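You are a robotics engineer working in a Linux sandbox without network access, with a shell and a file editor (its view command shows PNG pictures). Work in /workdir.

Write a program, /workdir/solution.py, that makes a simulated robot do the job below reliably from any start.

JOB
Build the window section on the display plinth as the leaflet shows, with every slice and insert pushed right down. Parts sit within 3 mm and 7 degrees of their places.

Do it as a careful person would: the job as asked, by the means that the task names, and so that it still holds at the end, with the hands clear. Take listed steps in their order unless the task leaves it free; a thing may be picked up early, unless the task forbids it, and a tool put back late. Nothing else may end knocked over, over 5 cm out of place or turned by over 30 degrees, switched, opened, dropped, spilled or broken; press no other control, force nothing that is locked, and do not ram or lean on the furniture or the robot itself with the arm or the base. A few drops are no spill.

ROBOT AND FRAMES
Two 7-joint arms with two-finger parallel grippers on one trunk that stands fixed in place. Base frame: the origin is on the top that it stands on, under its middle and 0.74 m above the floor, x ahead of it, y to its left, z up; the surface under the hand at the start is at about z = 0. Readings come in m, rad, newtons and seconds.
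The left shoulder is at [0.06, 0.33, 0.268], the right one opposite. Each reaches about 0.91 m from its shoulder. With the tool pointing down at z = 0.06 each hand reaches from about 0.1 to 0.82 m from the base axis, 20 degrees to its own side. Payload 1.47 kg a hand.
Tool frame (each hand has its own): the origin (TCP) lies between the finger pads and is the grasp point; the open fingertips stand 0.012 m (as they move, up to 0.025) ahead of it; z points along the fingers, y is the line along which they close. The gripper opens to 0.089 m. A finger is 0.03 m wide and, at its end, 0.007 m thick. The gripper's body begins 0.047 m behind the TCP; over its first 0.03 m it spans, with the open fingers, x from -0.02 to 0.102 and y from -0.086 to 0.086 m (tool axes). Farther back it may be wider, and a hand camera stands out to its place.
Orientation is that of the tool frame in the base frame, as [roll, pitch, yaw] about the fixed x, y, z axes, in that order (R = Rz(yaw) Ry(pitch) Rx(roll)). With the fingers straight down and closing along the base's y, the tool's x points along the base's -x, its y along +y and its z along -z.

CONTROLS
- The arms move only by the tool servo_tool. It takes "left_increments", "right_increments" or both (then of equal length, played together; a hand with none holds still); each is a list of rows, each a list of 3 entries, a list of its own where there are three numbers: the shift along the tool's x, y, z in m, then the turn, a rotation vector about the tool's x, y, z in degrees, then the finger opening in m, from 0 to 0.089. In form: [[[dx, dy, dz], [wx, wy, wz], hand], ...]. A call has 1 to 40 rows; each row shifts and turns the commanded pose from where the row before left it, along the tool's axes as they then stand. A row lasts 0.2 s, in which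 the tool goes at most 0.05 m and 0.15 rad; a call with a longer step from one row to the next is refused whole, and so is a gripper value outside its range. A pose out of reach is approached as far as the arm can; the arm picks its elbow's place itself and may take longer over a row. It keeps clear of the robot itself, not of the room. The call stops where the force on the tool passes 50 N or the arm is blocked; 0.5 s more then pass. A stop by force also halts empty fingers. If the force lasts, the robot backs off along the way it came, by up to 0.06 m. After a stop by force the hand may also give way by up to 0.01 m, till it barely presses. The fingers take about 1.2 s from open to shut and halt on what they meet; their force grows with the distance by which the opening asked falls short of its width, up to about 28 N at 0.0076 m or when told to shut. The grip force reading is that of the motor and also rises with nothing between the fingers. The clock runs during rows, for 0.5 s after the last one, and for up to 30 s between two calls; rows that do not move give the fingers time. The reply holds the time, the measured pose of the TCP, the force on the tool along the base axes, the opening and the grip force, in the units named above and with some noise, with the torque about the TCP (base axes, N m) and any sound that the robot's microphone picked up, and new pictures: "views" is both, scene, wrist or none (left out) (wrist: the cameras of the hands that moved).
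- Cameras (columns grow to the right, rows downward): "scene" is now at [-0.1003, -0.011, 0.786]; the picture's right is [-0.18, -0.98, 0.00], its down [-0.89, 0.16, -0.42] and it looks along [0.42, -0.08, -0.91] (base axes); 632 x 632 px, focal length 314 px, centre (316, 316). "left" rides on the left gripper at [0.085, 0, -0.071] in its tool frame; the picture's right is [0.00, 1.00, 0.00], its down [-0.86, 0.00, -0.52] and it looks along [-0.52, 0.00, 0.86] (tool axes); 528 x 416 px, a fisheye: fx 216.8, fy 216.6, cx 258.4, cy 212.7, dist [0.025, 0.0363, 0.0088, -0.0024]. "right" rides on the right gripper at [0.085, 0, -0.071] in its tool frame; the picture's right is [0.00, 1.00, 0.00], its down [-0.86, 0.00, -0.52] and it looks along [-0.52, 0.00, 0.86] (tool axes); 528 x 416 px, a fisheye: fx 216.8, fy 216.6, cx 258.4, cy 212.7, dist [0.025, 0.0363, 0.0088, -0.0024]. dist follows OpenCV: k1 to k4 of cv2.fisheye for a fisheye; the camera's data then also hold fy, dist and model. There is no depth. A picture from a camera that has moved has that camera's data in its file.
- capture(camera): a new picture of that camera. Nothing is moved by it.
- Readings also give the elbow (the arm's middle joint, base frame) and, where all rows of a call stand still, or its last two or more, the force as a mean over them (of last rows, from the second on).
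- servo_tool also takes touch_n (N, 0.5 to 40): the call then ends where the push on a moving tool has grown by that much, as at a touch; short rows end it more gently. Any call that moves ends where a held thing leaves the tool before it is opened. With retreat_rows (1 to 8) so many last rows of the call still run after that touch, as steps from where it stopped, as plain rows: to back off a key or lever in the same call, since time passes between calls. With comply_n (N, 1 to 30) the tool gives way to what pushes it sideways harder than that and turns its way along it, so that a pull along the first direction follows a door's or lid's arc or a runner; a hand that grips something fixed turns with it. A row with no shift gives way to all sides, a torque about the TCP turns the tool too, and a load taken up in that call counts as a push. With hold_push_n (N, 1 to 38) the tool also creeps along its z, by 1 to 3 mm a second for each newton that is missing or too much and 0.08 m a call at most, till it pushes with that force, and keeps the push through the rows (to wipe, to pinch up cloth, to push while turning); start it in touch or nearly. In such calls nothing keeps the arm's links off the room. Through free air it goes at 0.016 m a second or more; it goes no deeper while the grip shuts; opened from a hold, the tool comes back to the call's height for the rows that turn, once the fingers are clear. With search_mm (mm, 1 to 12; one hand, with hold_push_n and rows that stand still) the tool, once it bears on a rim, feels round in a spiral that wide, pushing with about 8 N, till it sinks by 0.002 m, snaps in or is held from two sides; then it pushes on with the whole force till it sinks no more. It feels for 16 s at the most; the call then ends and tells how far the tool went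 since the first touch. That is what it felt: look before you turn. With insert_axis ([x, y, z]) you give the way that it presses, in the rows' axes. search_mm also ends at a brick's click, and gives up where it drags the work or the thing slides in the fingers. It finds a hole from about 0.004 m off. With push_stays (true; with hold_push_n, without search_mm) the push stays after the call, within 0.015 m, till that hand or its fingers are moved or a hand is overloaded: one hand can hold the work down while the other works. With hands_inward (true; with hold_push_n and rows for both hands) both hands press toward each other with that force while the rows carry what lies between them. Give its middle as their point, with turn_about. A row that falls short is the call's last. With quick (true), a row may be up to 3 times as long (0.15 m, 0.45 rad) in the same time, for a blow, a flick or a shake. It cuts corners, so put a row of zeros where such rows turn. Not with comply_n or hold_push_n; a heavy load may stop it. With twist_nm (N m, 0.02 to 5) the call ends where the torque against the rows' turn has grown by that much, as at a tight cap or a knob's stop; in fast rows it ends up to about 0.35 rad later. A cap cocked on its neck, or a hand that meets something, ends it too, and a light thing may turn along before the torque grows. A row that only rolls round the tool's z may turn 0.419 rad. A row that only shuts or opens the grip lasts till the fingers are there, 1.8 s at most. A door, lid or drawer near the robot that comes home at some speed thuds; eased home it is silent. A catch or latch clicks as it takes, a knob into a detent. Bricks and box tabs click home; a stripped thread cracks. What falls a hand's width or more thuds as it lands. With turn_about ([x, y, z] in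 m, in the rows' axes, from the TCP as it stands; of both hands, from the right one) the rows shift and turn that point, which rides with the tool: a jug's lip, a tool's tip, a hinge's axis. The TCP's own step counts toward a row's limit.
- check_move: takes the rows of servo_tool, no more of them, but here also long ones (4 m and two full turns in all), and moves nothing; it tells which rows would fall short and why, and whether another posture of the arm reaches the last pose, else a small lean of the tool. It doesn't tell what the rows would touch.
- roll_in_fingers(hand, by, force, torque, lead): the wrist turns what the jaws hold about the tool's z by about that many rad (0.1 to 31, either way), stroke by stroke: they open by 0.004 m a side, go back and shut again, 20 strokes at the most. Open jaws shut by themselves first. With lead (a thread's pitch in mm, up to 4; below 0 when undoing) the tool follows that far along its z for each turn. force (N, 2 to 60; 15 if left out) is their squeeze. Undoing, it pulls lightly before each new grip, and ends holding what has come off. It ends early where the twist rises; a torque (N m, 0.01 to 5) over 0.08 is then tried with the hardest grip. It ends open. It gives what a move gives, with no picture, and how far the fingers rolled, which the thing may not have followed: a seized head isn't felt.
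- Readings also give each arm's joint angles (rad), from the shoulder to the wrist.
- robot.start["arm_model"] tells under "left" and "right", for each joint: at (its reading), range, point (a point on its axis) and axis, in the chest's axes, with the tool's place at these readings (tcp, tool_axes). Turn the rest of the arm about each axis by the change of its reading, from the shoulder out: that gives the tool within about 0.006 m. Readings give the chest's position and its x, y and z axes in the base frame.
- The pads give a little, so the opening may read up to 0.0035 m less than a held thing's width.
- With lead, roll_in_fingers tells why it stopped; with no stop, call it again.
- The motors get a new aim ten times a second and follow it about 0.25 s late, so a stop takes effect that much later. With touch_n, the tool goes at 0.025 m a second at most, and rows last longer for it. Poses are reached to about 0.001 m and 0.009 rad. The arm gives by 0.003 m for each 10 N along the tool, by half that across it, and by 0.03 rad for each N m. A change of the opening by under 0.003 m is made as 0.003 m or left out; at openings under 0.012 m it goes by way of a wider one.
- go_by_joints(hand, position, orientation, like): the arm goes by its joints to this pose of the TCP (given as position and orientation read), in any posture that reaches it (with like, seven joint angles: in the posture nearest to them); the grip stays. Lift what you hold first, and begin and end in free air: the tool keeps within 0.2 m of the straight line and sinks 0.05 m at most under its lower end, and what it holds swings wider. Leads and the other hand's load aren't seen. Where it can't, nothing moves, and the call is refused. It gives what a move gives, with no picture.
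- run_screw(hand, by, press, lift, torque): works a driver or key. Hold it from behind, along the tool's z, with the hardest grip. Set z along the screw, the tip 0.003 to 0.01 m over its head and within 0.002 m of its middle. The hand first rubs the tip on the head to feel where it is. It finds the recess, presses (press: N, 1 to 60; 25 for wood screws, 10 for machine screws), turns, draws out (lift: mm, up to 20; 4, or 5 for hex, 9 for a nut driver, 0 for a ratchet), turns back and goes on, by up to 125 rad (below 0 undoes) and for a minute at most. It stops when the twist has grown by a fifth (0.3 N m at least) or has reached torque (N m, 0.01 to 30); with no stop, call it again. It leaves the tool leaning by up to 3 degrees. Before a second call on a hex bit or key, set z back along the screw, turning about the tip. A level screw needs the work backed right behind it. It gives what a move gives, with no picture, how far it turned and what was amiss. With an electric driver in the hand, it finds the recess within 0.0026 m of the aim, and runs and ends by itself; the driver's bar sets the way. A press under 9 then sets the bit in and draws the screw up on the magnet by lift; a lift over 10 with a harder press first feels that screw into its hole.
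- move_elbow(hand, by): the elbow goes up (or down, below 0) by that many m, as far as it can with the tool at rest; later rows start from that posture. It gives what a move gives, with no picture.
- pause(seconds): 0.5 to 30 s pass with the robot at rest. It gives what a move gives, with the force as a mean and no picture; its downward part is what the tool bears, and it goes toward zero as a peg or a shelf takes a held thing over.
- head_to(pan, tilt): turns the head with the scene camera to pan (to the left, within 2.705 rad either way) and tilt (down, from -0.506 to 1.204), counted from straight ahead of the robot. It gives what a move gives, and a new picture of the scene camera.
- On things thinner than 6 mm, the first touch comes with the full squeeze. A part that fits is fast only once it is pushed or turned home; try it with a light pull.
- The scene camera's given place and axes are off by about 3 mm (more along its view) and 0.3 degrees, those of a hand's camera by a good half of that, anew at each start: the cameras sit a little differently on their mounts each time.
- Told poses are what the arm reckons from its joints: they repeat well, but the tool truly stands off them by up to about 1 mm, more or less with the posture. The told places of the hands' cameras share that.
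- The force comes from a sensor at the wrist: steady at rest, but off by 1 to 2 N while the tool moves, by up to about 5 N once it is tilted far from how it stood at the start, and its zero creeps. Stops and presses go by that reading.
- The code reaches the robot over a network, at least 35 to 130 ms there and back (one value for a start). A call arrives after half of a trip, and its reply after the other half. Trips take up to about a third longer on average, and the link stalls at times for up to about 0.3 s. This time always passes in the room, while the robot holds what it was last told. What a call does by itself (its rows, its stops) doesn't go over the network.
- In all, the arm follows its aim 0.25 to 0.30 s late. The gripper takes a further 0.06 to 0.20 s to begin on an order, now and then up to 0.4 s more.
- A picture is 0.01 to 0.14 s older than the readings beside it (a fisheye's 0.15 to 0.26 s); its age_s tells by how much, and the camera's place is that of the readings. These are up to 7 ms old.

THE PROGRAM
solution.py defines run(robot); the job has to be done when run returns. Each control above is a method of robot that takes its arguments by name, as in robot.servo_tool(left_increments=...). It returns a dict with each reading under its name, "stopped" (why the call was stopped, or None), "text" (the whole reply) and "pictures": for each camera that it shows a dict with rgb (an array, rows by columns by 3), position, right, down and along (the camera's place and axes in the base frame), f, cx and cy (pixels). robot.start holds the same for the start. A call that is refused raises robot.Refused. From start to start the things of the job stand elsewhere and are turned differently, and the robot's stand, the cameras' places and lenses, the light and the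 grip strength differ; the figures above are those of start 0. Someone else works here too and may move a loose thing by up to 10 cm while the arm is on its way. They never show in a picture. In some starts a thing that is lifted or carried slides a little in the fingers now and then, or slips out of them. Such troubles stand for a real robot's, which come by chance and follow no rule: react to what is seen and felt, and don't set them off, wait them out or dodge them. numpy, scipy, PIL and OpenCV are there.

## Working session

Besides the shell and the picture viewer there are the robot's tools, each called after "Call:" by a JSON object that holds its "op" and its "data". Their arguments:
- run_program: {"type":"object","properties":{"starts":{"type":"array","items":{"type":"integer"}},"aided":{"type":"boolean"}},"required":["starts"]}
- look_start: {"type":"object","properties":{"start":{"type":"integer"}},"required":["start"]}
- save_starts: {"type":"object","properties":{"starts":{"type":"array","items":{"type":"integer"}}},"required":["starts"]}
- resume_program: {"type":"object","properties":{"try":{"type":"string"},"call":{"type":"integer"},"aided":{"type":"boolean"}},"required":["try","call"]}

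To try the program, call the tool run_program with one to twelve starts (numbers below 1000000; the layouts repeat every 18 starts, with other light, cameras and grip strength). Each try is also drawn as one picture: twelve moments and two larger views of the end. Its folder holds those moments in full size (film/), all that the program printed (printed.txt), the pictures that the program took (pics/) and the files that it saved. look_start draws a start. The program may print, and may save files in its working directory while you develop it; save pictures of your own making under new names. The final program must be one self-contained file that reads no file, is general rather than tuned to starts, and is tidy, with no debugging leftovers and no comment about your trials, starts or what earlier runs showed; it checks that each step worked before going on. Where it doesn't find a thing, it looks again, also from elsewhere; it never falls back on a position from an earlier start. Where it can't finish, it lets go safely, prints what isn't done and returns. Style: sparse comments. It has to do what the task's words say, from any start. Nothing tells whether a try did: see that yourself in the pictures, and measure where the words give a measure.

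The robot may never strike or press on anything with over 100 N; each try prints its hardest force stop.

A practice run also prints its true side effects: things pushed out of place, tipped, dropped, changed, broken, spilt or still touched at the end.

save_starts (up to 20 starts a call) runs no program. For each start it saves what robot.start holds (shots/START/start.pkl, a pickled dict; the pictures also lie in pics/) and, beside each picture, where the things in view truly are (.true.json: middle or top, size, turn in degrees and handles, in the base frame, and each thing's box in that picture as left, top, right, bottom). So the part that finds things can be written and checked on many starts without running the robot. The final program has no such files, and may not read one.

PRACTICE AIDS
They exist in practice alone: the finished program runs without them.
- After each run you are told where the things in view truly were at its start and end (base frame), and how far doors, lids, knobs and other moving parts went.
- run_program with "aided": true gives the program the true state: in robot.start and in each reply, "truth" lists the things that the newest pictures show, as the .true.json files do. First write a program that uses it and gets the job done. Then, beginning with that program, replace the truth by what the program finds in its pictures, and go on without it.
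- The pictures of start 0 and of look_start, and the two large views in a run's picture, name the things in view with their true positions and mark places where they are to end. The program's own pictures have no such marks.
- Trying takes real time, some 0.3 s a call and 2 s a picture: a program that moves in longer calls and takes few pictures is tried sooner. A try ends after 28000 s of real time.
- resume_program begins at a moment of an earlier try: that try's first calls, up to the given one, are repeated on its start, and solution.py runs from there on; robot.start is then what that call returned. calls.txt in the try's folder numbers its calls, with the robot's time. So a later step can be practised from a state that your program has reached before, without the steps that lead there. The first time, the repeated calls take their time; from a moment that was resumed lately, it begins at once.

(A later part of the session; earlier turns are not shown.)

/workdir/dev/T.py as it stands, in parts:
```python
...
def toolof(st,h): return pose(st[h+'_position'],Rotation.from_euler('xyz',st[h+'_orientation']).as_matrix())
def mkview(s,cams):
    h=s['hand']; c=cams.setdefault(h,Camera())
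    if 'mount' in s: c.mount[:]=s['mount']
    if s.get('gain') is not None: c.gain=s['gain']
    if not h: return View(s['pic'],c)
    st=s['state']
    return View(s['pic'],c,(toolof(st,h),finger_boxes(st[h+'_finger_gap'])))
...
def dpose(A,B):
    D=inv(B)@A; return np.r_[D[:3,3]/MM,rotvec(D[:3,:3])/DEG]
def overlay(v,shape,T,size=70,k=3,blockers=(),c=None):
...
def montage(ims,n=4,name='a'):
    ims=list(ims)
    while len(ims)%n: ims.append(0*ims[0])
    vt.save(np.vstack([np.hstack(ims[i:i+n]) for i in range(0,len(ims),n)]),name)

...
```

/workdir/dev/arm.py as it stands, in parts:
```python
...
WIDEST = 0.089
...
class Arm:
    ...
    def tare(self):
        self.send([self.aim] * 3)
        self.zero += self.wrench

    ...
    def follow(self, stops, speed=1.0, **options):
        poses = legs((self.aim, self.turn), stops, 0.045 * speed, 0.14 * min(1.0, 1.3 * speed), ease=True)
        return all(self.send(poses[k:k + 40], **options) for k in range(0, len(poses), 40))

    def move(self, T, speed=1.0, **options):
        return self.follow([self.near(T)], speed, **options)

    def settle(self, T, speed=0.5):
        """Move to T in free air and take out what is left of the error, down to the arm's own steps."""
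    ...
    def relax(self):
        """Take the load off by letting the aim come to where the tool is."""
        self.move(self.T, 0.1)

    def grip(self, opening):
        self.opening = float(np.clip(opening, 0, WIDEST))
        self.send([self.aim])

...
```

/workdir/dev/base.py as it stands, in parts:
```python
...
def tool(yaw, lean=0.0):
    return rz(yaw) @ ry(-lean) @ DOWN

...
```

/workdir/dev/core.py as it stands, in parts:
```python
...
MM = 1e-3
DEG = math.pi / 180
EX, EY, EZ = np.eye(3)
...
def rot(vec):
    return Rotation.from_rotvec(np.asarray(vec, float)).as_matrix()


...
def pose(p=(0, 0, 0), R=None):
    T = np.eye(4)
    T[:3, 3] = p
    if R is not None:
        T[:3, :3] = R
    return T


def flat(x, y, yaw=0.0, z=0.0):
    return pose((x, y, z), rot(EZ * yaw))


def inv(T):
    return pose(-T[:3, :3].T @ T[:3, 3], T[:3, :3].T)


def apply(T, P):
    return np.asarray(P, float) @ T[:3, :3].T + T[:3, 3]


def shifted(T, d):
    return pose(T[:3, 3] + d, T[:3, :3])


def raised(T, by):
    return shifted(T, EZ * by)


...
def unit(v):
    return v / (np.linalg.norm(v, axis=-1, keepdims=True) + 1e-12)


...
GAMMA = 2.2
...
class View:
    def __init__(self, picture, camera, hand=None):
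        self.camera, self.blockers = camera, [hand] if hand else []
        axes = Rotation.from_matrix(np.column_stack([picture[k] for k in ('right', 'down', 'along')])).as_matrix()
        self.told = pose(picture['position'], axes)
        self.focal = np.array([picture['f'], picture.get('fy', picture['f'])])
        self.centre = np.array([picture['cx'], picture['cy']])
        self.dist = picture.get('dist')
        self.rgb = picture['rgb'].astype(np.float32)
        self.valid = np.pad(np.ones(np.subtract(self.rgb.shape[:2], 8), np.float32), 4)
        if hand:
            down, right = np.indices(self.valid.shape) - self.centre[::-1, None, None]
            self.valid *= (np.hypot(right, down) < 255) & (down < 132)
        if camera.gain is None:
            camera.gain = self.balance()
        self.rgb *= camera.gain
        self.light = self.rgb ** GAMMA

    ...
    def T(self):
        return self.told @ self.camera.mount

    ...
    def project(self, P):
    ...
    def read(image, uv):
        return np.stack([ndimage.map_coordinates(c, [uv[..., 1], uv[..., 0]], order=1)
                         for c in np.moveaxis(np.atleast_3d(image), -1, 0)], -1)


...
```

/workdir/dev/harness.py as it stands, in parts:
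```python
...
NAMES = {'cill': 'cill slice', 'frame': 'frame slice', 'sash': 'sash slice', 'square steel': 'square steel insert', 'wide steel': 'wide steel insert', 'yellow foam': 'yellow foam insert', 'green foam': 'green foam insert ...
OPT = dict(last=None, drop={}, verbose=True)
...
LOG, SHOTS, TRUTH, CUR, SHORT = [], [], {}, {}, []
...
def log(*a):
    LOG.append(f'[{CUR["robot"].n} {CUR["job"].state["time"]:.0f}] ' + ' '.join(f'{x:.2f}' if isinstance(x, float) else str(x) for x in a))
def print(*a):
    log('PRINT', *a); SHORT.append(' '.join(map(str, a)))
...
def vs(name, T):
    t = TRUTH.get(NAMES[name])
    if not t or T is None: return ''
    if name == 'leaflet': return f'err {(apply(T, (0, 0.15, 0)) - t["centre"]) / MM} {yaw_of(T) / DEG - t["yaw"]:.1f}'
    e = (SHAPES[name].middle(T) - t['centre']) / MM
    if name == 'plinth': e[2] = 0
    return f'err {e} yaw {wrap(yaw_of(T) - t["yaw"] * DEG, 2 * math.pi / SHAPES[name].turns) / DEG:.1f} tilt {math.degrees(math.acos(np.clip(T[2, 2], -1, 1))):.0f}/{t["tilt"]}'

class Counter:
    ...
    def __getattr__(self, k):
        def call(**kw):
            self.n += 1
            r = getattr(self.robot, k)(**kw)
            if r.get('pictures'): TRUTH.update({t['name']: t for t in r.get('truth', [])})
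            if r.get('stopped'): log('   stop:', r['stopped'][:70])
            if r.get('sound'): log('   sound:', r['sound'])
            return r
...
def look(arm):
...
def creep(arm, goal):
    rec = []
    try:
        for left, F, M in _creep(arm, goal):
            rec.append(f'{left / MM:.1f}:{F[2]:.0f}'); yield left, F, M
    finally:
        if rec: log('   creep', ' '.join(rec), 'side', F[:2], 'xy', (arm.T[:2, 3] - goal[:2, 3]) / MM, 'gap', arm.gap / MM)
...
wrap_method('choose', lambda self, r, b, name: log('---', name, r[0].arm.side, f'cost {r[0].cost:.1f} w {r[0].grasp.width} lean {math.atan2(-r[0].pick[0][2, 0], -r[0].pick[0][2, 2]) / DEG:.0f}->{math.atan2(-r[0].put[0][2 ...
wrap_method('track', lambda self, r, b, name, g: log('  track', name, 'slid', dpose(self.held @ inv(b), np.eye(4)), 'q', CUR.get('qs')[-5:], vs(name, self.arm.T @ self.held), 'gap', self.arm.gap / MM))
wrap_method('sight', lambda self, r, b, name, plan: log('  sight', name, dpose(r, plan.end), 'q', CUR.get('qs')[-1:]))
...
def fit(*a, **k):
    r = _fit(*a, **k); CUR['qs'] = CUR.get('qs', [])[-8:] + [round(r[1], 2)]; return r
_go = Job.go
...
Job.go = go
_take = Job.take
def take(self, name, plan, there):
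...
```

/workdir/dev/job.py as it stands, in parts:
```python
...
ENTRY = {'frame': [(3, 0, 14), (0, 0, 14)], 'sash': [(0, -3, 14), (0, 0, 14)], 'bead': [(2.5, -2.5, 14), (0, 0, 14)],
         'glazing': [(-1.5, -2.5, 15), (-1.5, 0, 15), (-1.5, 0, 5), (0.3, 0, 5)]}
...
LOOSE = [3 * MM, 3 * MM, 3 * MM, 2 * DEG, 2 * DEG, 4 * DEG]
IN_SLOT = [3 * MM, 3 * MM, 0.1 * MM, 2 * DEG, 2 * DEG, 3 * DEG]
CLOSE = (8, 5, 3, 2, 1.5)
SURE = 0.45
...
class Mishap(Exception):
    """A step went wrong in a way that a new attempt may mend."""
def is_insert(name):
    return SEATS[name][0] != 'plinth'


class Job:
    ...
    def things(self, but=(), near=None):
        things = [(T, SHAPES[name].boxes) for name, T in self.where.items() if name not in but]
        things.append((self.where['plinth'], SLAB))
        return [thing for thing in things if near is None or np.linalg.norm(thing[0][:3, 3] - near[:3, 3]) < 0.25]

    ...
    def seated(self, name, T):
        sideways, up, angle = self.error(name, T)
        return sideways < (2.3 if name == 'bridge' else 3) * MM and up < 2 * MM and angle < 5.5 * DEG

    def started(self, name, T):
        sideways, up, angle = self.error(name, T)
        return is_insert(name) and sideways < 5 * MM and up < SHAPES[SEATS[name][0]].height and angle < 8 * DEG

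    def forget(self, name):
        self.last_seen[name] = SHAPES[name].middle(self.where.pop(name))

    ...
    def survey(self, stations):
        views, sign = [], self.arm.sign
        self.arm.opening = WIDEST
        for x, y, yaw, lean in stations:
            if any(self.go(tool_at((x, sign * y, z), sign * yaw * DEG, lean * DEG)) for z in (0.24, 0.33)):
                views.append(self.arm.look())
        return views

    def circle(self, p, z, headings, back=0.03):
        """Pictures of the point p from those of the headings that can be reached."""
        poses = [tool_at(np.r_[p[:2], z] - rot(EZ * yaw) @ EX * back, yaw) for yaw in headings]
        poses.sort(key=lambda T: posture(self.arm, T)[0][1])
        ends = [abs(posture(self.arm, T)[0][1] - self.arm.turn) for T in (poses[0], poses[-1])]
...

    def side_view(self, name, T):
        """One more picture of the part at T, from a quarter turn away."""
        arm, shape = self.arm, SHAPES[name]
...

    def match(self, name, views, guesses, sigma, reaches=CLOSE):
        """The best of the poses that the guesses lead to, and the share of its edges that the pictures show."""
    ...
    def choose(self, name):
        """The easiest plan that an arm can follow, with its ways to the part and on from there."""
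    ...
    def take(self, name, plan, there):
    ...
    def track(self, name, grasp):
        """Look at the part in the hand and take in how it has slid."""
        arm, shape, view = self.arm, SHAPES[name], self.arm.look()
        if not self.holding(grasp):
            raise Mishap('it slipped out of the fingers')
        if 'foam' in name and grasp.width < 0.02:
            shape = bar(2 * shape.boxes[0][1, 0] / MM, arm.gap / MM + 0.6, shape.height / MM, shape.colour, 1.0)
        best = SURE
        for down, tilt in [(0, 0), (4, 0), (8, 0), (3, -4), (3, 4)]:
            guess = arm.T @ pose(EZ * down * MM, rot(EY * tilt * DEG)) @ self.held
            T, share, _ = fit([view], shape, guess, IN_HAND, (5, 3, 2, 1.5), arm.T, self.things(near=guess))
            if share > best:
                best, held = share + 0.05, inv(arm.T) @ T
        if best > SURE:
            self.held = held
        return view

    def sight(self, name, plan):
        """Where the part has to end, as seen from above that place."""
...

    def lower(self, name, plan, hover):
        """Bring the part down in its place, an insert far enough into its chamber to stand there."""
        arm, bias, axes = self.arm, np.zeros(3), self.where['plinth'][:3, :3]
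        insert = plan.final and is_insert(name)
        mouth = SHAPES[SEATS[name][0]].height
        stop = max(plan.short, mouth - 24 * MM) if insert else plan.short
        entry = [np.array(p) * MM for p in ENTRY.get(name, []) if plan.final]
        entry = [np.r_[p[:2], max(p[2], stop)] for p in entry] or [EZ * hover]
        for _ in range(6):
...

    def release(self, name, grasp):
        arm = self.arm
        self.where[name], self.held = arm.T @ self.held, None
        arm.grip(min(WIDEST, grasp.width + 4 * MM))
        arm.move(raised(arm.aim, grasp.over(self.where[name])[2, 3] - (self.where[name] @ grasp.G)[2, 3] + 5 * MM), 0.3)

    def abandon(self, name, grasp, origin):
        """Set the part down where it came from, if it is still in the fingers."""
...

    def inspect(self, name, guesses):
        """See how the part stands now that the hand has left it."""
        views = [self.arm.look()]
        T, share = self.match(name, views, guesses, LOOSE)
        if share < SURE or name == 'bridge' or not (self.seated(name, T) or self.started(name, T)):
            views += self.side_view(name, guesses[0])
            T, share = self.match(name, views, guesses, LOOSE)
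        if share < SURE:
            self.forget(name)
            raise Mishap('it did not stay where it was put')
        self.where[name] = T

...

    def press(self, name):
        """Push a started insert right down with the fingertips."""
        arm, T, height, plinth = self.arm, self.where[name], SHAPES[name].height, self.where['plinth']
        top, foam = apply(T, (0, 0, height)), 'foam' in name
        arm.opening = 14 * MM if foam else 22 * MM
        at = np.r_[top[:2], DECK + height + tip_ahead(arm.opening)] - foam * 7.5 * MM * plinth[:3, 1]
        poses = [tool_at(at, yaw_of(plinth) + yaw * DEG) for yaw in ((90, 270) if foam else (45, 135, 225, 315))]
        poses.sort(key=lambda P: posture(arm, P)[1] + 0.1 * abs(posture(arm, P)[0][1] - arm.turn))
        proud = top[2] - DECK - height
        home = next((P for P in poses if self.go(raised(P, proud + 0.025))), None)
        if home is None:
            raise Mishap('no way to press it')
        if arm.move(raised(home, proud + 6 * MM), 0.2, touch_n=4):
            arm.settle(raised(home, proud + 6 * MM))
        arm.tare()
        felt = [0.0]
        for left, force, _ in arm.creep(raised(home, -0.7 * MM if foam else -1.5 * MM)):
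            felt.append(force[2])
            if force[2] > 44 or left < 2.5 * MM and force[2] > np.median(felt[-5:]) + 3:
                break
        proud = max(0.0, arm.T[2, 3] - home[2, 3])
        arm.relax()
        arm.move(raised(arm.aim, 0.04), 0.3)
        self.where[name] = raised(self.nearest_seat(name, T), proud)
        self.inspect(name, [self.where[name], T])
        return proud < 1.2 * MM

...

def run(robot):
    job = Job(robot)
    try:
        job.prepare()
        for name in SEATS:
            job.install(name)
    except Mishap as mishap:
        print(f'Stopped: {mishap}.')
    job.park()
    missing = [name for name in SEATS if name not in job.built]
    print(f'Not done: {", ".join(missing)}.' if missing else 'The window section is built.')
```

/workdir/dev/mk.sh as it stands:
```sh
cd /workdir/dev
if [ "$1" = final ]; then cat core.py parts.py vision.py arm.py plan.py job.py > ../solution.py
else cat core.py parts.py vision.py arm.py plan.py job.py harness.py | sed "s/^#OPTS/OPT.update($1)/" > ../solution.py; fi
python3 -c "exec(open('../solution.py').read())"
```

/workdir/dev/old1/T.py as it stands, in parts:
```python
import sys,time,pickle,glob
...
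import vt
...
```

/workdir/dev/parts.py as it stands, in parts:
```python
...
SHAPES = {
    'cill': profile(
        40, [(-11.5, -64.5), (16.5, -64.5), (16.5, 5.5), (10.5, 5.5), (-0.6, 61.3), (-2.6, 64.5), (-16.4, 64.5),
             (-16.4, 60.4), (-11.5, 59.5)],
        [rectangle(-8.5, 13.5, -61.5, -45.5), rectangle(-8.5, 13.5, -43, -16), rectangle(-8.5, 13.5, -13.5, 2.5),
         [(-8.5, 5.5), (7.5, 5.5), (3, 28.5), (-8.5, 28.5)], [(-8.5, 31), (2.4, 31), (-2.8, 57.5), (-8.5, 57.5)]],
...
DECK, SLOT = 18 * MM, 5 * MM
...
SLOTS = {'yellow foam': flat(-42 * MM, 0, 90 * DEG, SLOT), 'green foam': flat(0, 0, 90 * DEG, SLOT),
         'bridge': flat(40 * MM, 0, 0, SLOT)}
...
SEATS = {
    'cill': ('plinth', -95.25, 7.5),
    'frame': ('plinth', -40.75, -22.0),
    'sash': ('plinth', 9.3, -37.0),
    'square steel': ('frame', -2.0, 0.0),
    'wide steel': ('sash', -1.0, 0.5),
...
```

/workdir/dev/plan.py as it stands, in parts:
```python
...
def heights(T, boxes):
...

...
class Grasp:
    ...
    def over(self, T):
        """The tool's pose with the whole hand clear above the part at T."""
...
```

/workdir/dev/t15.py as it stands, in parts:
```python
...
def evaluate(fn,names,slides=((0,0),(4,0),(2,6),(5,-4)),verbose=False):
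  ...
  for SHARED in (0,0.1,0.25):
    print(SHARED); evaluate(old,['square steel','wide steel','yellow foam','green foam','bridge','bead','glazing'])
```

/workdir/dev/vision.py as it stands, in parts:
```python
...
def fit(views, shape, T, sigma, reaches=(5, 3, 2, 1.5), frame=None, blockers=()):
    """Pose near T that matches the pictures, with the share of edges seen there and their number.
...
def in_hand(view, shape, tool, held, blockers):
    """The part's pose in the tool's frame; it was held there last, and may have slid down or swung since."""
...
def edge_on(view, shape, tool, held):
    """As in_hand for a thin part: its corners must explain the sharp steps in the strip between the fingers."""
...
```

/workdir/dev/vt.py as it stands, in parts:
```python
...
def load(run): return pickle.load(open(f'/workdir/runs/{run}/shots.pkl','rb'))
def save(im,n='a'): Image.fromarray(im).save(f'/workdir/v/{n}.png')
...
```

```bash
cd /workdir/dev; cat > t19.py <<'E'
__name__='x'; exec(open('t15.py').read())
rows=[]
for d in D:
    if (d['run'],d['tag']) in [('025_start3','lift green foam'),('026_start6','hover bridge'),('026_start7','hover bridge'),('026_start7','lift bridge')]:
        view=mkview(d,{}); h=d['hand']; tool=toolof(d['state'],h); t=d['t']; shape=SHAPES[d['name']]
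        held=inv(tool)@flat(*t['centre'][:2],t['yaw']*DEG,t['centre'][2]-shape.height/2); held[1,3]=0
        eye, angles = apply(inv(tool), view.T[:3, 3]), np.arange(15, 85, 0.1) * DEG
        strip = eye * (1, 0, 1) + 0.11 * np.column_stack([-np.cos(angles), 0 * angles, np.sin(angles)])
        im=view.read(view.rgb,view.project(apply(tool,strip[None]+EY*np.arange(-8,8,.2)[:,None,None]*MM)))
        light = sum(view.read(view.light, view.project(apply(tool, strip + EY * k * MM))) for k in (-1, 0, 1)) / 3
        slope=np.linalg.norm(ndimage.gaussian_filter1d(light**(1/GAMMA), 1.5, 0, 1), axis=1)
        peaks, about = signal.find_peaks(slope, prominence=1.0, wlen=15)
        P=apply(held,shape.points); R=held[:3,:3]
        facing = np.maximum(*((normal @ R.T * (eye - P)).sum(1) for normal in (shape.n1, shape.n2))) > 0
        x, _, z = P[facing & (np.abs(shape.tangent @ R[1]) > 0.9) & (np.abs(P[:, 1]) < 1.2 * MM)].T
        print(d['run'],d['tag'],'model',np.unique(np.round(np.arctan2(z-eye[2],eye[0]-x)/DEG,1)),'\n  peaks',[(round(angles[k]/DEG,1),round(p,1)) for k,p in zip(peaks,about['prominences'])])
        rows.append(cv2.resize(np.clip(im*1.4,0,255).astype(np.uint8),None,fx=2,fy=2))
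vt.save(np.vstack(rows))
E
python3 t19.py | sed 's/np.float64//g; s/np.float32//g'
```

```text
025_start3 lift green foam model [35.8 48.8 50.6 67.1] 
  peaks [((19.4), (5.3)), ((21.0), (2.3)), ((22.6), (2.2)), ((23.2), (5.2)), ((28.1), (1.1)), ((32.2), (5.7)), ((33.3), (18.0)), ((34.2), (2.2)), ((37.4), (5.3)), ((48.3), (12.2)), ((66.9), (12.2)), ((67.9), (24.5)), ((69.1), (9.0)), ((76.1), (21.8)), ((78.3), (23.7)), ((79.2), (1.2)), ((80.4), (1.5))]
026_start6 hover bridge model [37.8 46.5 48.2 67.4] 
  peaks [((15.1), (1.5)), ((17.0), (16.2)), ((17.6), (2.3)), ((19.2), (1.5)), ((21.4), (5.2)), ((21.8), (6.7)), ((22.4), (1.3)), ((23.4), (2.8)), ((24.5), (1.8)), ((25.3), (1.4)), ((26.0), (3.7)), ((26.5), (1.3)), ((27.2), (1.3)), ((28.0), (1.5)), ((29.3), (3.3)), ((29.9), (1.2)), ((30.5), (4.3)), ((31.2), (12.4)), ((37.7), (31.1)), ((47.6), (2.8)), ((59.2), (1.8)), ((61.2), (1.7)), ((62.0), (1.2)), ((63.2), (3.9)), ((67.3), (9.8)), ((68.1), (17.9)), ((69.3), (8.6)), ((71.6), (24.1)), ((72.4), (28.5)), ((73.6), (1.7)), ((74.4), (35.5)), ((75.4), (15.3)), ((77.0), (4.0)), ((78.6), (12.1))]
026_start7 lift bridge model [38.5 47.1 48.8 67.5] 
  peaks [((18.9), (1.2)), ((19.7), (7.1)), ((21.0), (1.7)), ((21.7), (2.7)), ((23.2), (10.4)), ((30.0), (1.2)), ((31.9), (4.0)), ((32.6), (1.6)), ((34.5), (1.4)), ((35.2), (6.2)), ((36.8), (2.0)), ((37.6), (2.5)), ((38.4), (15.0)), ((46.9), (2.4)), ((48.4), (3.7)), ((67.3), (23.2)), ((70.4), (23.2)), ((71.7), (1.4)), ((75.9), (27.7)), ((79.1), (20.4)), ((79.9), (1.8)), ((84.5), (1.1))]
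026_start7 hover bridge model [38.5 47.1 48.9 67.5] 
  peaks [((18.0), (12.9)), ((19.7), (17.7)), ((21.0), (2.7)), ((21.5), (3.9)), ((23.1), (2.6)), ((24.2), (1.2)), ((25.6), (1.8)), ((26.1), (3.7)), ((26.8), (1.7)), ((28.9), (2.1)), ((30.5), (1.7)), ((31.2), (10.6)), ((38.5), (28.8)), ((46.9), (1.0)), ((48.5), (2.5)), ((49.6), (1.0)), ((59.6), (1.4)), ((62.1), (4.7)), ((62.8), (8.9)), ((63.7), (12.3)), ((67.4), (7.9)), ((68.8), (23.2)), ((70.1), (6.4)), ((71.8), (14.9)), ((72.7), (21.0)), ((74.7), (34.7)), ((75.6), (16.4)), ((77.0), (2.1)), ((78.6), (8.8))]
```

View /workdir/v/a.png

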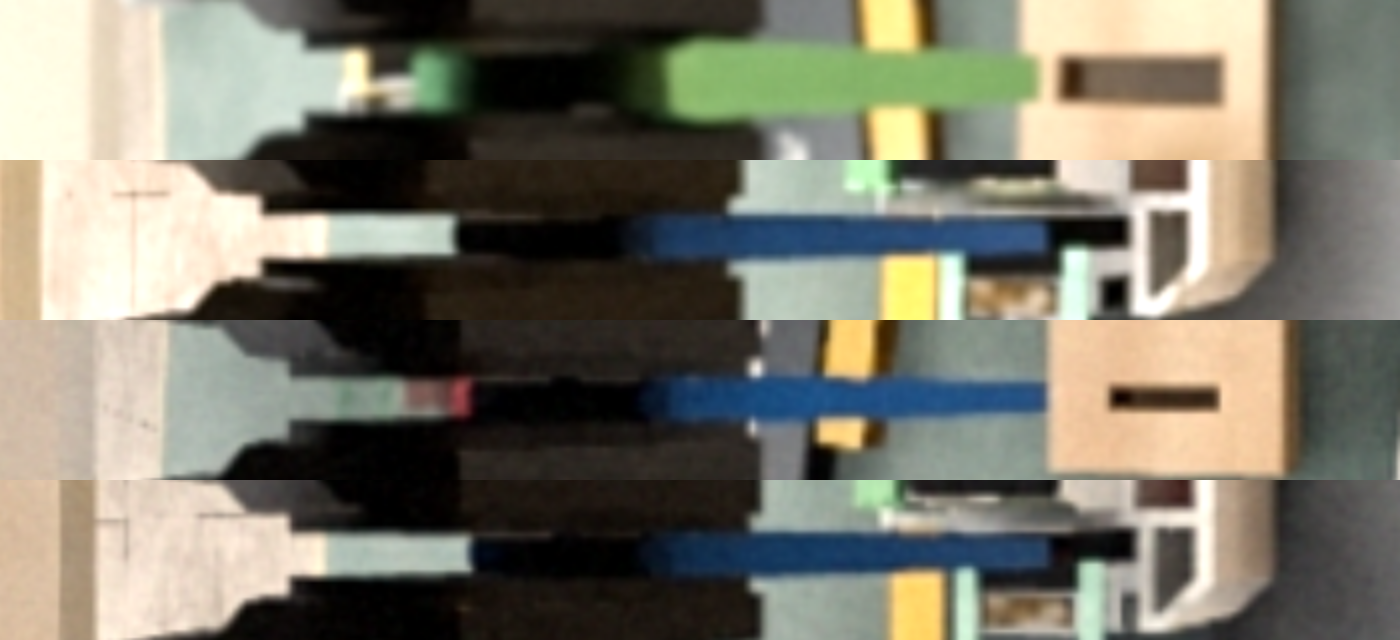

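```bash
cd /workdir/dev; sed -i 's/strip + EY \* k \* MM))) for k in (-1, 0, 1)) \/ 3/strip + EY * k * MM))) for k in (-0.3, 0.3)) \/ 2/' vision.py; python3 t17.py; python3 - <<'E'
__name__='x'; exec(open('t15.py').read())
def new(view,name,tool,held,gap,blockers):
    if gap<0.013: return edge_on(view,SHAPES[name],tool,held),1
    return in_hand(view,SHAPES[name],tool,held,blockers),1
evaluate(new,['cill','frame','sash'])
evaluate(new,['yellow foam','green foam','bridge'],slides=((1,2),(3,-2),(7,3),(2,-7)))
evaluate(new,['bead'],verbose=True)
E
```

```text
square steel  n=17 rms foot x [0.44 0.49 0.43 0.46] z [0.52 0.53 0.52 0.59] max x [1.02 1.13 0.85 0.93] z [1.4  1.13 1.24 1.42] y 0.33 q 1.00 min 1.00 0.16s
wide steel    n=17 rms foot x [0.62 0.61 0.84 0.6 ] z [0.61 0.71 0.59 0.67] max x [0.99 0.92 1.81 0.94] z [1.55 1.62 1.45 1.36] y 0.57 q 1.00 min 1.00 0.18s
yellow foam   n=15 rms foot x [0.58 0.78 0.77 0.85] z [0.66 0.76 0.72 0.73] max x [1.05 1.49 1.52 1.49] z [1.2 1.9 1.7 1.7] y 0.00 q 1.00 min 1.00 0.02s
green foam    n=11 rms foot x [0.62 0.67 0.63 0.97] z [0.7  0.65 0.74 1.41] max x [1.19 1.34 1.07 2.28] z [1.2  1.3  1.28 4.12] y 0.00 q 1.00 min 1.00 0.03s
bridge        n=6 rms foot x [0.82 0.89 7.47 1.05] z [0.58 0.53 0.45 0.41] max x [ 1.22  1.34 18.15  1.68] z [0.9 1.  0.5 0.5] y 0.00 q 1.00 min 1.00 0.03s
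bead          n=5 rms foot x [0.89 0.99 1.55 0.97] z [0.49 1.02 1.08 1.02] max x [1.4  1.43 2.44 1.4 ] z [0.86 1.99 1.98 2.  ] y 0.85 q 1.00 min 1.00 0.20s
glazing       n=11 rms foot x [0.74 0.73 1.06 0.73] z [0.4  0.48 0.39 0.5 ] max x [1.38 1.35 2.6  1.28] z [0.74 0.87 0.74 0.93] y 0.73 q 1.00 min 1.00 0.28s
cill          n=18 rms foot x [1.31 0.83 0.85 0.83] z [0.87 0.76 0.77 0.75] max x [4.33 1.48 1.53 1.46] z [2.6  1.88 1.91 1.89] y 0.62 q 1.00 min 1.00 0.34s
frame         n=16 rms foot x [0.47 0.47 0.47 0.47] z [0.37 0.37 0.37 0.37] max x [1.01 1.02 1.01 1.01] z [0.64 0.66 0.64 0.64] y 0.59 q 1.00 min 1.00 0.39s
sash          n=16 rms foot x [0.74 0.74 0.74 0.74] z [0.39 0.39 0.39 0.39] max x [1.14 1.15 1.14 1.15] z [0.77 0.76 0.78 0.78] y 0.57 q 1.00 min 1.00 0.36s
yellow foam   n=15 rms foot x [0.7  0.74 0.78 0.78] z [0.77 0.75 0.77 0.77] max x [1.28 1.51 1.45 1.52] z [1.9 1.8 1.9 1.7] y 0.00 q 1.00 min 1.00 0.03s
green foam    n=11 rms foot x [0.7  0.99 0.95 4.07] z [0.6  1.44 1.32 1.44] max x [ 1.37  2.35  2.21 13.13] z [1.08 4.22 4.02 3.83] y 0.00 q 1.00 min 1.00 0.03s
bridge        n=6 rms foot x [0.83 0.9  0.95 0.94] z [0.53 0.46 0.38 0.5 ] max x [1.35 1.35 1.33 1.35] z [1.  0.6 0.4 0.7] y 0.00 q 1.00 min 1.00 0.03s
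    024_start3 lift bead 0 [ 0.3 -0.5 -0.5  0.3  1. ] [-0.9 -0.3 -1.1 -0.5  1. ] [-2.4 -0.1 -1.4 -1.5  1. ] [-0.7 -0.4 -1.1 -0.5  1. ]
    024_start3 hover bead 1 [-1.4 -0.3  0.3 -0.9  1. ] [-1.4 -0.3  0.2 -1.   1. ] [-1.5 -0.3  0.2 -1.   1. ] [-1.4 -0.3  0.2 -1.   1. ]
    026_start5 lift bead 0 [ 1.3 -1.5  0.1  0.8  1. ] [ 1.3 -1.5  0.3  1.   1. ] [ 1.3 -1.5  0.1  0.8  1. ] [ 1.3 -1.5  0.1  0.8  1. ]
    026_start6 lift bead 0 [ 0.1 -1.  -0.2  0.2  1. ] [ 0.1 -1.   0.1  0.3  1. ] [ 0.1 -1.  -0.2  0.2  1. ] [ 0.1 -1.   0.1  0.4  1. ]
    026_start6 hover bead 1 [-0.6  0.   0.9 -0.3  1. ] [ 0.7 -0.1 -2.   0.6  1. ] [-1.5  0.1 -2.  -0.7  1. ] [ 0.8 -0.1 -2.   0.7  1. ]
bead          n=5 rms foot x [0.89 0.99 1.55 0.97] z [0.49 1.02 1.08 1.02] max x [1.4  1.43 2.44 1.4 ] z [0.86 1.99 1.98 2.  ] y 0.85 q 1.00 min 1.00 0.21s
```

```bash
cd /workdir/dev; cat > t20.py <<'E'
exec(open('T.py').read())
run='../runs/030_start2'
S=pickle.load(open(run+'/shots.pkl','rb')); ims=[]
for s in S:
    if 'square' in s['tag'] and 'sight' in s['tag']:
        v=mkview(s,{}); tool=toolof(s['state'],s['hand']); sh=SHAPES['square steel']
        held=in_hand(v,sh,tool,s['held'],[]); print(dpose(held@inv(s['held']),np.eye(4)))
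        bl=[(T,SHAPES[n].boxes) for n,T in s['where'].items() if n!='frame']+[(tool@held,sh.boxes)]
        T,q,n=fit([v],SHAPES['frame'],s['where']['frame'],[MM, MM, 0.3 * MM, 1e-4, 1e-4, 0.5 * DEG],(4,3,2,1.5),blockers=bl)
        print(s['call'],dpose(T,s['where']['frame']),q,n,s['truth']['frame slice'],s['truth']['cill slice'])
        ims.append(overlay(v,SHAPES['frame'],T,size=90,k=4,blockers=bl,c=np.array([258,200])))
montage(ims,2)
for s in S[18:]:
    t=s['truth']; print(s['call'],s['tag'][-22:],*[(t[n]['centre'],t[n]['yaw'],t[n]['tilt']) for n in ('cill slice','frame slice')]) if s['call']>220 else 0
E
python3 t20.py
```

```text
[-0.2  -0.07  0.87 -0.13  0.2   0.05]
225 [-0.72 -0.43 -0.07  0.   -0.   -0.16] 0.8978241448977415 341 {'name': 'frame slice', 'centre': [0.138, -0.058, 0.043], 'size': [0.074, 0.07, 0.05], 'yaw': -90.0, 'tilt': 0, 'foot_top_z': [0.018, 0.068]} {'name': 'cill slice', 'centre': [0.168, -0.004, 0.038], 'size': [0.033, 0.129, 0.04], 'yaw': -90.0, 'tilt': 0, 'foot_top_z': [0.018, 0.058]}
[ 0.52  0.05  4.08  0.11 -1.09 -0.01]
236 [ 1.89 -0.9   0.16  0.    0.    0.1 ] 0.40389785289626623 323 {'name': 'frame slice', 'centre': [0.138, -0.059, 0.049], 'size': [0.074, 0.07, 0.05], 'yaw': -90.0, 'tilt': 0, 'foot_top_z': [0.024, 0.074]} {'name': 'cill slice', 'centre': [0.168, -0.004, 0.038], 'size': [0.033, 0.129, 0.04], 'yaw': -90.0, 'tilt': 0, 'foot_top_z': [0.018, 0.058]}
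223 fer/track square steel ([0.168, -0.004, 0.038], -90.0, 0) ([0.138, -0.058, 0.043], -90.0, 0)
225 ght/track square steel ([0.168, -0.004, 0.038], -90.0, 0) ([0.138, -0.058, 0.043], -90.0, 0)
236 ght/track square steel ([0.168, -0.004, 0.038], -90.0, 0) ([0.138, -0.059, 0.049], -90.0, 0)
256 r/inspect square steel ([0.168, -0.005, 0.038], -90.0, 0) ([0.137, -0.06, 0.043], -90.0, 0)
278 s/inspect square steel ([0.168, -0.004, 0.038], -90.0, 0) ([0.137, -0.059, 0.043], -90.0, 0)
284 r/take/take wide steel ([0.168, -0.004, 0.038], -90.0, 0) ([0.137, -0.059, 0.043], -90.0, 0)
289 nsfer/track wide steel ([0.168, -0.004, 0.038], -90.0, 0) ([0.137, -0.059, 0.043], -90.0, 0)
291 sight/track wide steel ([0.168, -0.004, 0.038], -90.0, 0) ([0.137, -0.059, 0.043], -90.0, 0)
311 fer/inspect wide steel ([0.168, -0.005, 0.038], -90.0, 0) ([0.137, -0.059, 0.043], -90.0, 0)
314 t/side_view wide steel ([0.168, -0.005, 0.038], -90.0, 0) ([0.137, -0.059, 0.043], -90.0, 0)
338 ess/inspect wide steel ([0.168, -0.005, 0.038], -90.0, 0) ([0.137, -0.059, 0.043], -90.0, 0)
344 /take/take yellow foam ([0.168, -0.005, 0.038], -90.0, 0) ([0.137, -0.059, 0.043], -90.0, 0)
347 /side_view yellow foam ([0.168, -0.005, 0.038], -90.0, 0) ([0.137, -0.059, 0.043], -90.0, 0)
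355 sfer/track yellow foam ([0.168, -0.005, 0.038], -90.0, 0) ([0.137, -0.059, 0.043], -90.0, 0)
357 ight/track yellow foam ([0.168, -0.005, 0.038], -90.0, 0) ([0.137, -0.059, 0.043], -90.0, 0)
391 er/inspect yellow foam ([0.168, -0.001, 0.041], -90.0, 12) ([0.137, -0.059, 0.043], -91.0, 0)
394 /side_view yellow foam ([0.168, -0.001, 0.041], -90.0, 12) ([0.137, -0.059, 0.043], -91.0, 0)
```

View /workdir/v/a.png

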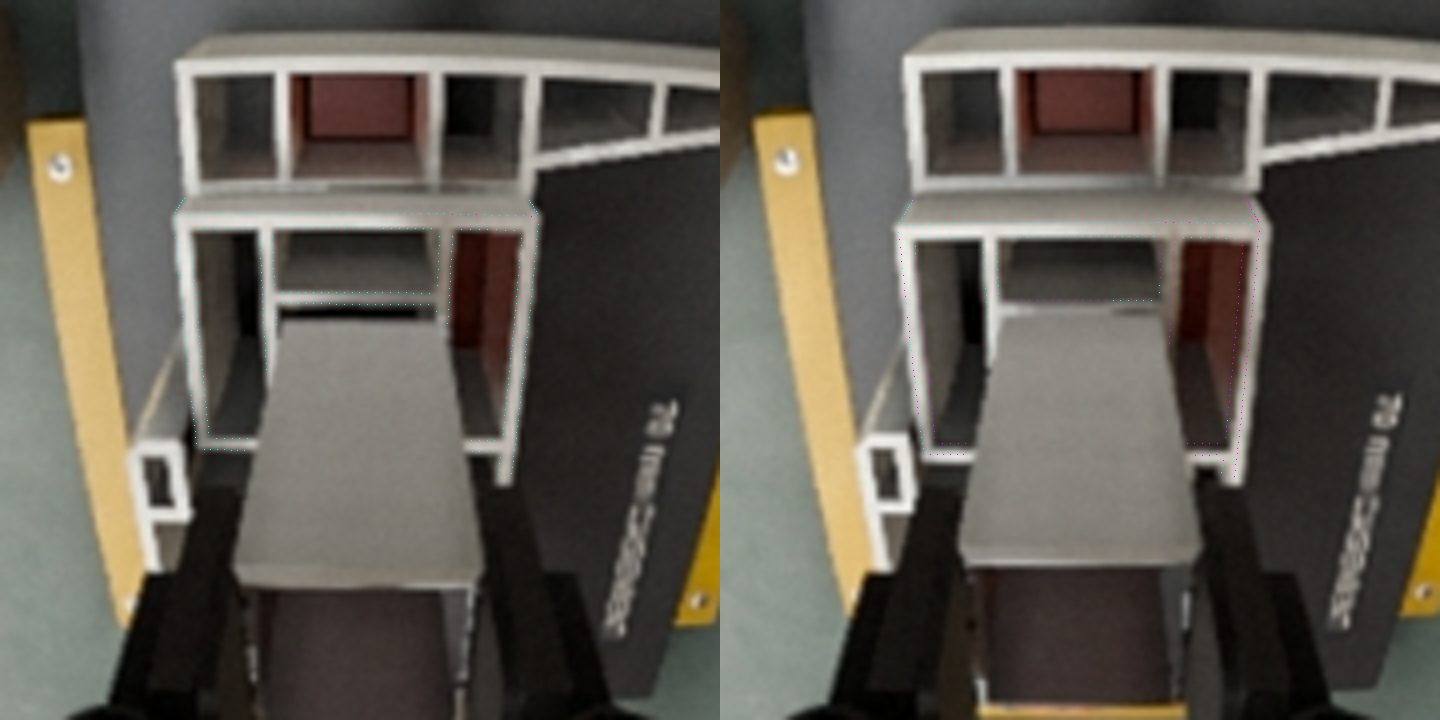

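```bash
cd /workdir/dev; python3 - <<'E'
def sub(f,a,b):
    s=open(f).read(); assert s.count(a)==1,(f,a,s.count(a)); open(f,'w').write(s.replace(a,b))
def between(f,a,b,new):
    s=open(f).read(); i=s.index(a); j=s.index(b,i); open(f,'w').write(s[:i]+new+s[j:])
between('job.py',"        if 'foam' in name and grasp.width < 0.02:","        return view\n",'''        if grasp.width < 0.013:
            self.held = edge_on(view, shape, arm.T, self.held)
        else:
            self.held = in_hand(view, shape, arm.T, self.held, self.things(near=arm.T))
''')
between('job.py',"    def lower(self","    def release(self",'''    def push(self, goal, limit):
        """Creep down to goal or till the force passes the limit; tells how far off its middle the foot then bears."""
        for _, force, torque in self.arm.creep(goal):
            if force[2] > limit:
                foot = (self.arm.T @ self.held - self.arm.T)[:3, 3]
                return np.cross(EZ, torque - np.cross(foot, force)) / force[2]
        return np.zeros(3)

    def lower(self, name, plan, hover):
        """Bring the part down in its place, an insert far enough into its chamber to stand there."""
        arm, bias, axes = self.arm, np.zeros(3), self.where['plinth'][:3, :3]
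        insert, mouth = plan.final and is_insert(name), SHAPES[SEATS[name][0]].height
        stop = max(plan.short, mouth - 24 * MM) if insert else plan.short
        path = [np.array([x * MM, y * MM, max(z * MM, stop)]) for x, y, z in ENTRY.get(name, []) if plan.final]
        path.append(np.r_[path[-1][:2] if path else (0, 0), mouth + 3 * MM if insert else stop or -3 * MM])
        for _ in range(6):
            end = self.sight(name, plan)
            goal = shifted(end @ inv(self.held), bias)
            arm.settle(shifted(goal, axes @ np.r_[path[0][:2], hover]))
            arm.tare()
            all(arm.move(shifted(goal, axes @ p), 0.1, touch_n=8) for p in path)
            lever = self.push(raised(goal, stop), 6 if insert else 12)
            self.track(name, plan.grasp)
            off = (arm.T @ self.held - end)[:3, 3]
            if insert and off[2] < mouth - 1.8 * MM:
                self.push(raised(arm.T, stop - off[2]), 27)
                off = (arm.T @ self.held - end)[:3, 3]
            arm.relax()
            if off[2] < (mouth - 5 * MM if insert else stop + (2 if plan.final else 4) * MM):
                if not stop or insert or np.hypot(*off[:2]) < 2.2 * MM:
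                    return
            bias = 0.7 * bias - unit(lever) * 1.5 * MM
            hover = min(hover, off[2] + 6 * MM) if insert else hover
            arm.move(raised(arm.aim, hover - off[2]), 0.2)
        raise Mishap('it does not go in')

''')
sub('job.py',"        arm.move(raised(arm.aim, grasp.over(self.where[name])[2, 3] - (self.where[name] @ grasp.G)[2, 3] + 5 * MM), 0.3)\n",
"        arm.rise(grasp.over(self.where[name])[2, 3] - (self.where[name] @ grasp.G)[2, 3] + 5 * MM)\n")
sub('job.py',"        arm.move(raised(arm.aim, 0.04), 0.3)\n","        arm.rise(0.04)\n")
sub('arm.py','''    def grip(self, opening):''','''    def rise(self, by):
        T = raised(self.aim, by)
        any(self.move(T, 0.3) for _ in range(3))

    def grip(self, opening):''')
between('job.py',"    def inspect(self","    def press(self",'''    def inspect(self, name, guesses, sigma):
        """See how the part stands now that the hand has left it."""
        views = [self.arm.look()]
        T, share = self.match(name, views, guesses, sigma)
        if share < SURE or name in SLOTS or not (self.seated(name, T) or self.started(name, T)):
            views += self.side_view(name, guesses[0])
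            T, share = self.match(name, views, guesses, sigma)
        if share < SURE:
            self.forget(name)
            raise Mishap('it did not stay where it was put')
        self.where[name] = T

    def transfer(self, name):
        plan, there, onward = self.choose(name)
        arm, grasp = plan.arm, plan.grasp
        origin = self.take(name, plan, there)
        try:
            if not arm.move(raised(arm.aim, onward[0][0][2, 3] - arm.aim[2, 3]), 0.4):
                raise Mishap('the lift was cut short')
            self.track(name, grasp)
            if not arm.follow(onward[1:-1], 0.8):
                raise Mishap('the carry was cut short')
            self.track(name, grasp)
            hover = self.hover(name, plan.end)
            if not arm.move(raised(plan.end @ inv(self.held), hover), 0.5):
                raise Mishap('the carry was cut short')
            self.lower(name, plan, hover)
        except Mishap:
            self.abandon(name, grasp, origin)
            raise
        self.release(name, grasp)
        if plan.final and is_insert(name):
            self.inspect(name, [raised(plan.end, self.where[name][2, 3] - DECK)], SNUG)
        else:
            self.inspect(name, [self.where[name], plan.end] if plan.short else [self.where[name]], LOOSE)

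''')
sub('job.py',"self.inspect(name, [self.where[name], T])","self.inspect(name, [self.where[name], T], SNUG)")
sub('job.py',"IN_SLOT =","SNUG = [0.7 * MM, 0.7 * MM, 0.5 * MM, 0.5 * DEG, 0.5 * DEG, 1 * DEG]\nIN_SLOT =")
# harness
between('harness.py',"_take = Job.take","def run(robot):",'''_push = Job.push
def push(self, goal, limit):
    r = _push(self, goal, limit); log('   lever', r[:2] / MM, 'limit', limit); return r
Job.push = push

def drop(job, name, rng):
    plan, there, onward = job.choose(name); arm = plan.arm
    origin = job.take(name, plan, there)
    low = 0.019 if name in SLOTS else 0.008
    arm.move(raised(arm.aim, low + rng.uniform(0, 0.03)), 0.4)
    a = rng.uniform(0, 6.28); lean = {'cill': 40, 'frame': 50, 'sash': 45, 'square steel': 27, 'wide steel': 26, 'glazing': 24, 'bead': 15}.get(name, 8) * rng.uniform(0.9, 1.3)
    d = np.array([math.cos(a), math.sin(a), 0])
    if name in ('glazing', 'cill'): d = origin[:3, 0 if name == 'glazing' else 1] * np.sign(d[0])
    if name not in SLOTS: arm.move(raised(arm.aim, 0.025), 0.4)
    arm.move(pose(arm.aim[:3, 3], rot(d * lean * DEG) @ arm.aim[:3, :3]), 0.4)
    if name not in SLOTS: arm.move(raised(arm.aim, 0.004 - heights(arm.T @ job.held, SHAPES[name].boxes)[0]), 0.3)
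    arm.grip(plan.grasp.wide + 0.01); job.held = None
    arm.rise(0.1)
    p = job.last_seen[name]
    job.arm.opening = WIDEST
    return p

def drops(job):
    rng = np.random.default_rng(int(job.where['plinth'][0, 3] * 1e6))
    for name in OPT['drops']:
        CUR['name'] = name
        try:
            p = drop(job, name, rng)
        except Mishap as e:
            print(name, e); continue
        job.circle(p, 0.17, np.arange(4) * math.pi / 2)
        t = TRUTH[NAMES[name]]; log('DROPPED', name, p / MM, t)
        job.circle(np.array(t['centre']), 0.12, np.arange(4) * math.pi / 2 + math.pi / 4, 0.06)
        job.where[name] = flat(*t['centre'][:2], 0, -SHAPES[name].height + t['foot_top_z'][1])
        if name in SLOTS and OPT.get('one'): break

''')
sub('harness.py',"        for name in SEATS:\n","        if OPT.get('drops'): return drops(job)\n        for name in SEATS:\n")
sub('harness.py',"log('   stop:', r['stopped'][:70])","log('   stop:', r['stopped'][:70], 'z', r[CUR['job'].arm.side + '_position'][2] / MM) if 'changed by as' not in r['stopped'] else 0")
sub('harness.py',"'q', CUR.get('qs')[-5:], vs(","'q', max(CUR.get('qs')), vs(")
sub('harness.py',"CUR.get('qs', [])[-8:]","CUR.get('qs', [])[-15:]")
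E
sh mk.sh "drops=['bridge','green foam','yellow foam','bead','glazing','square steel','wide steel']"
```

```text
(no output)
```

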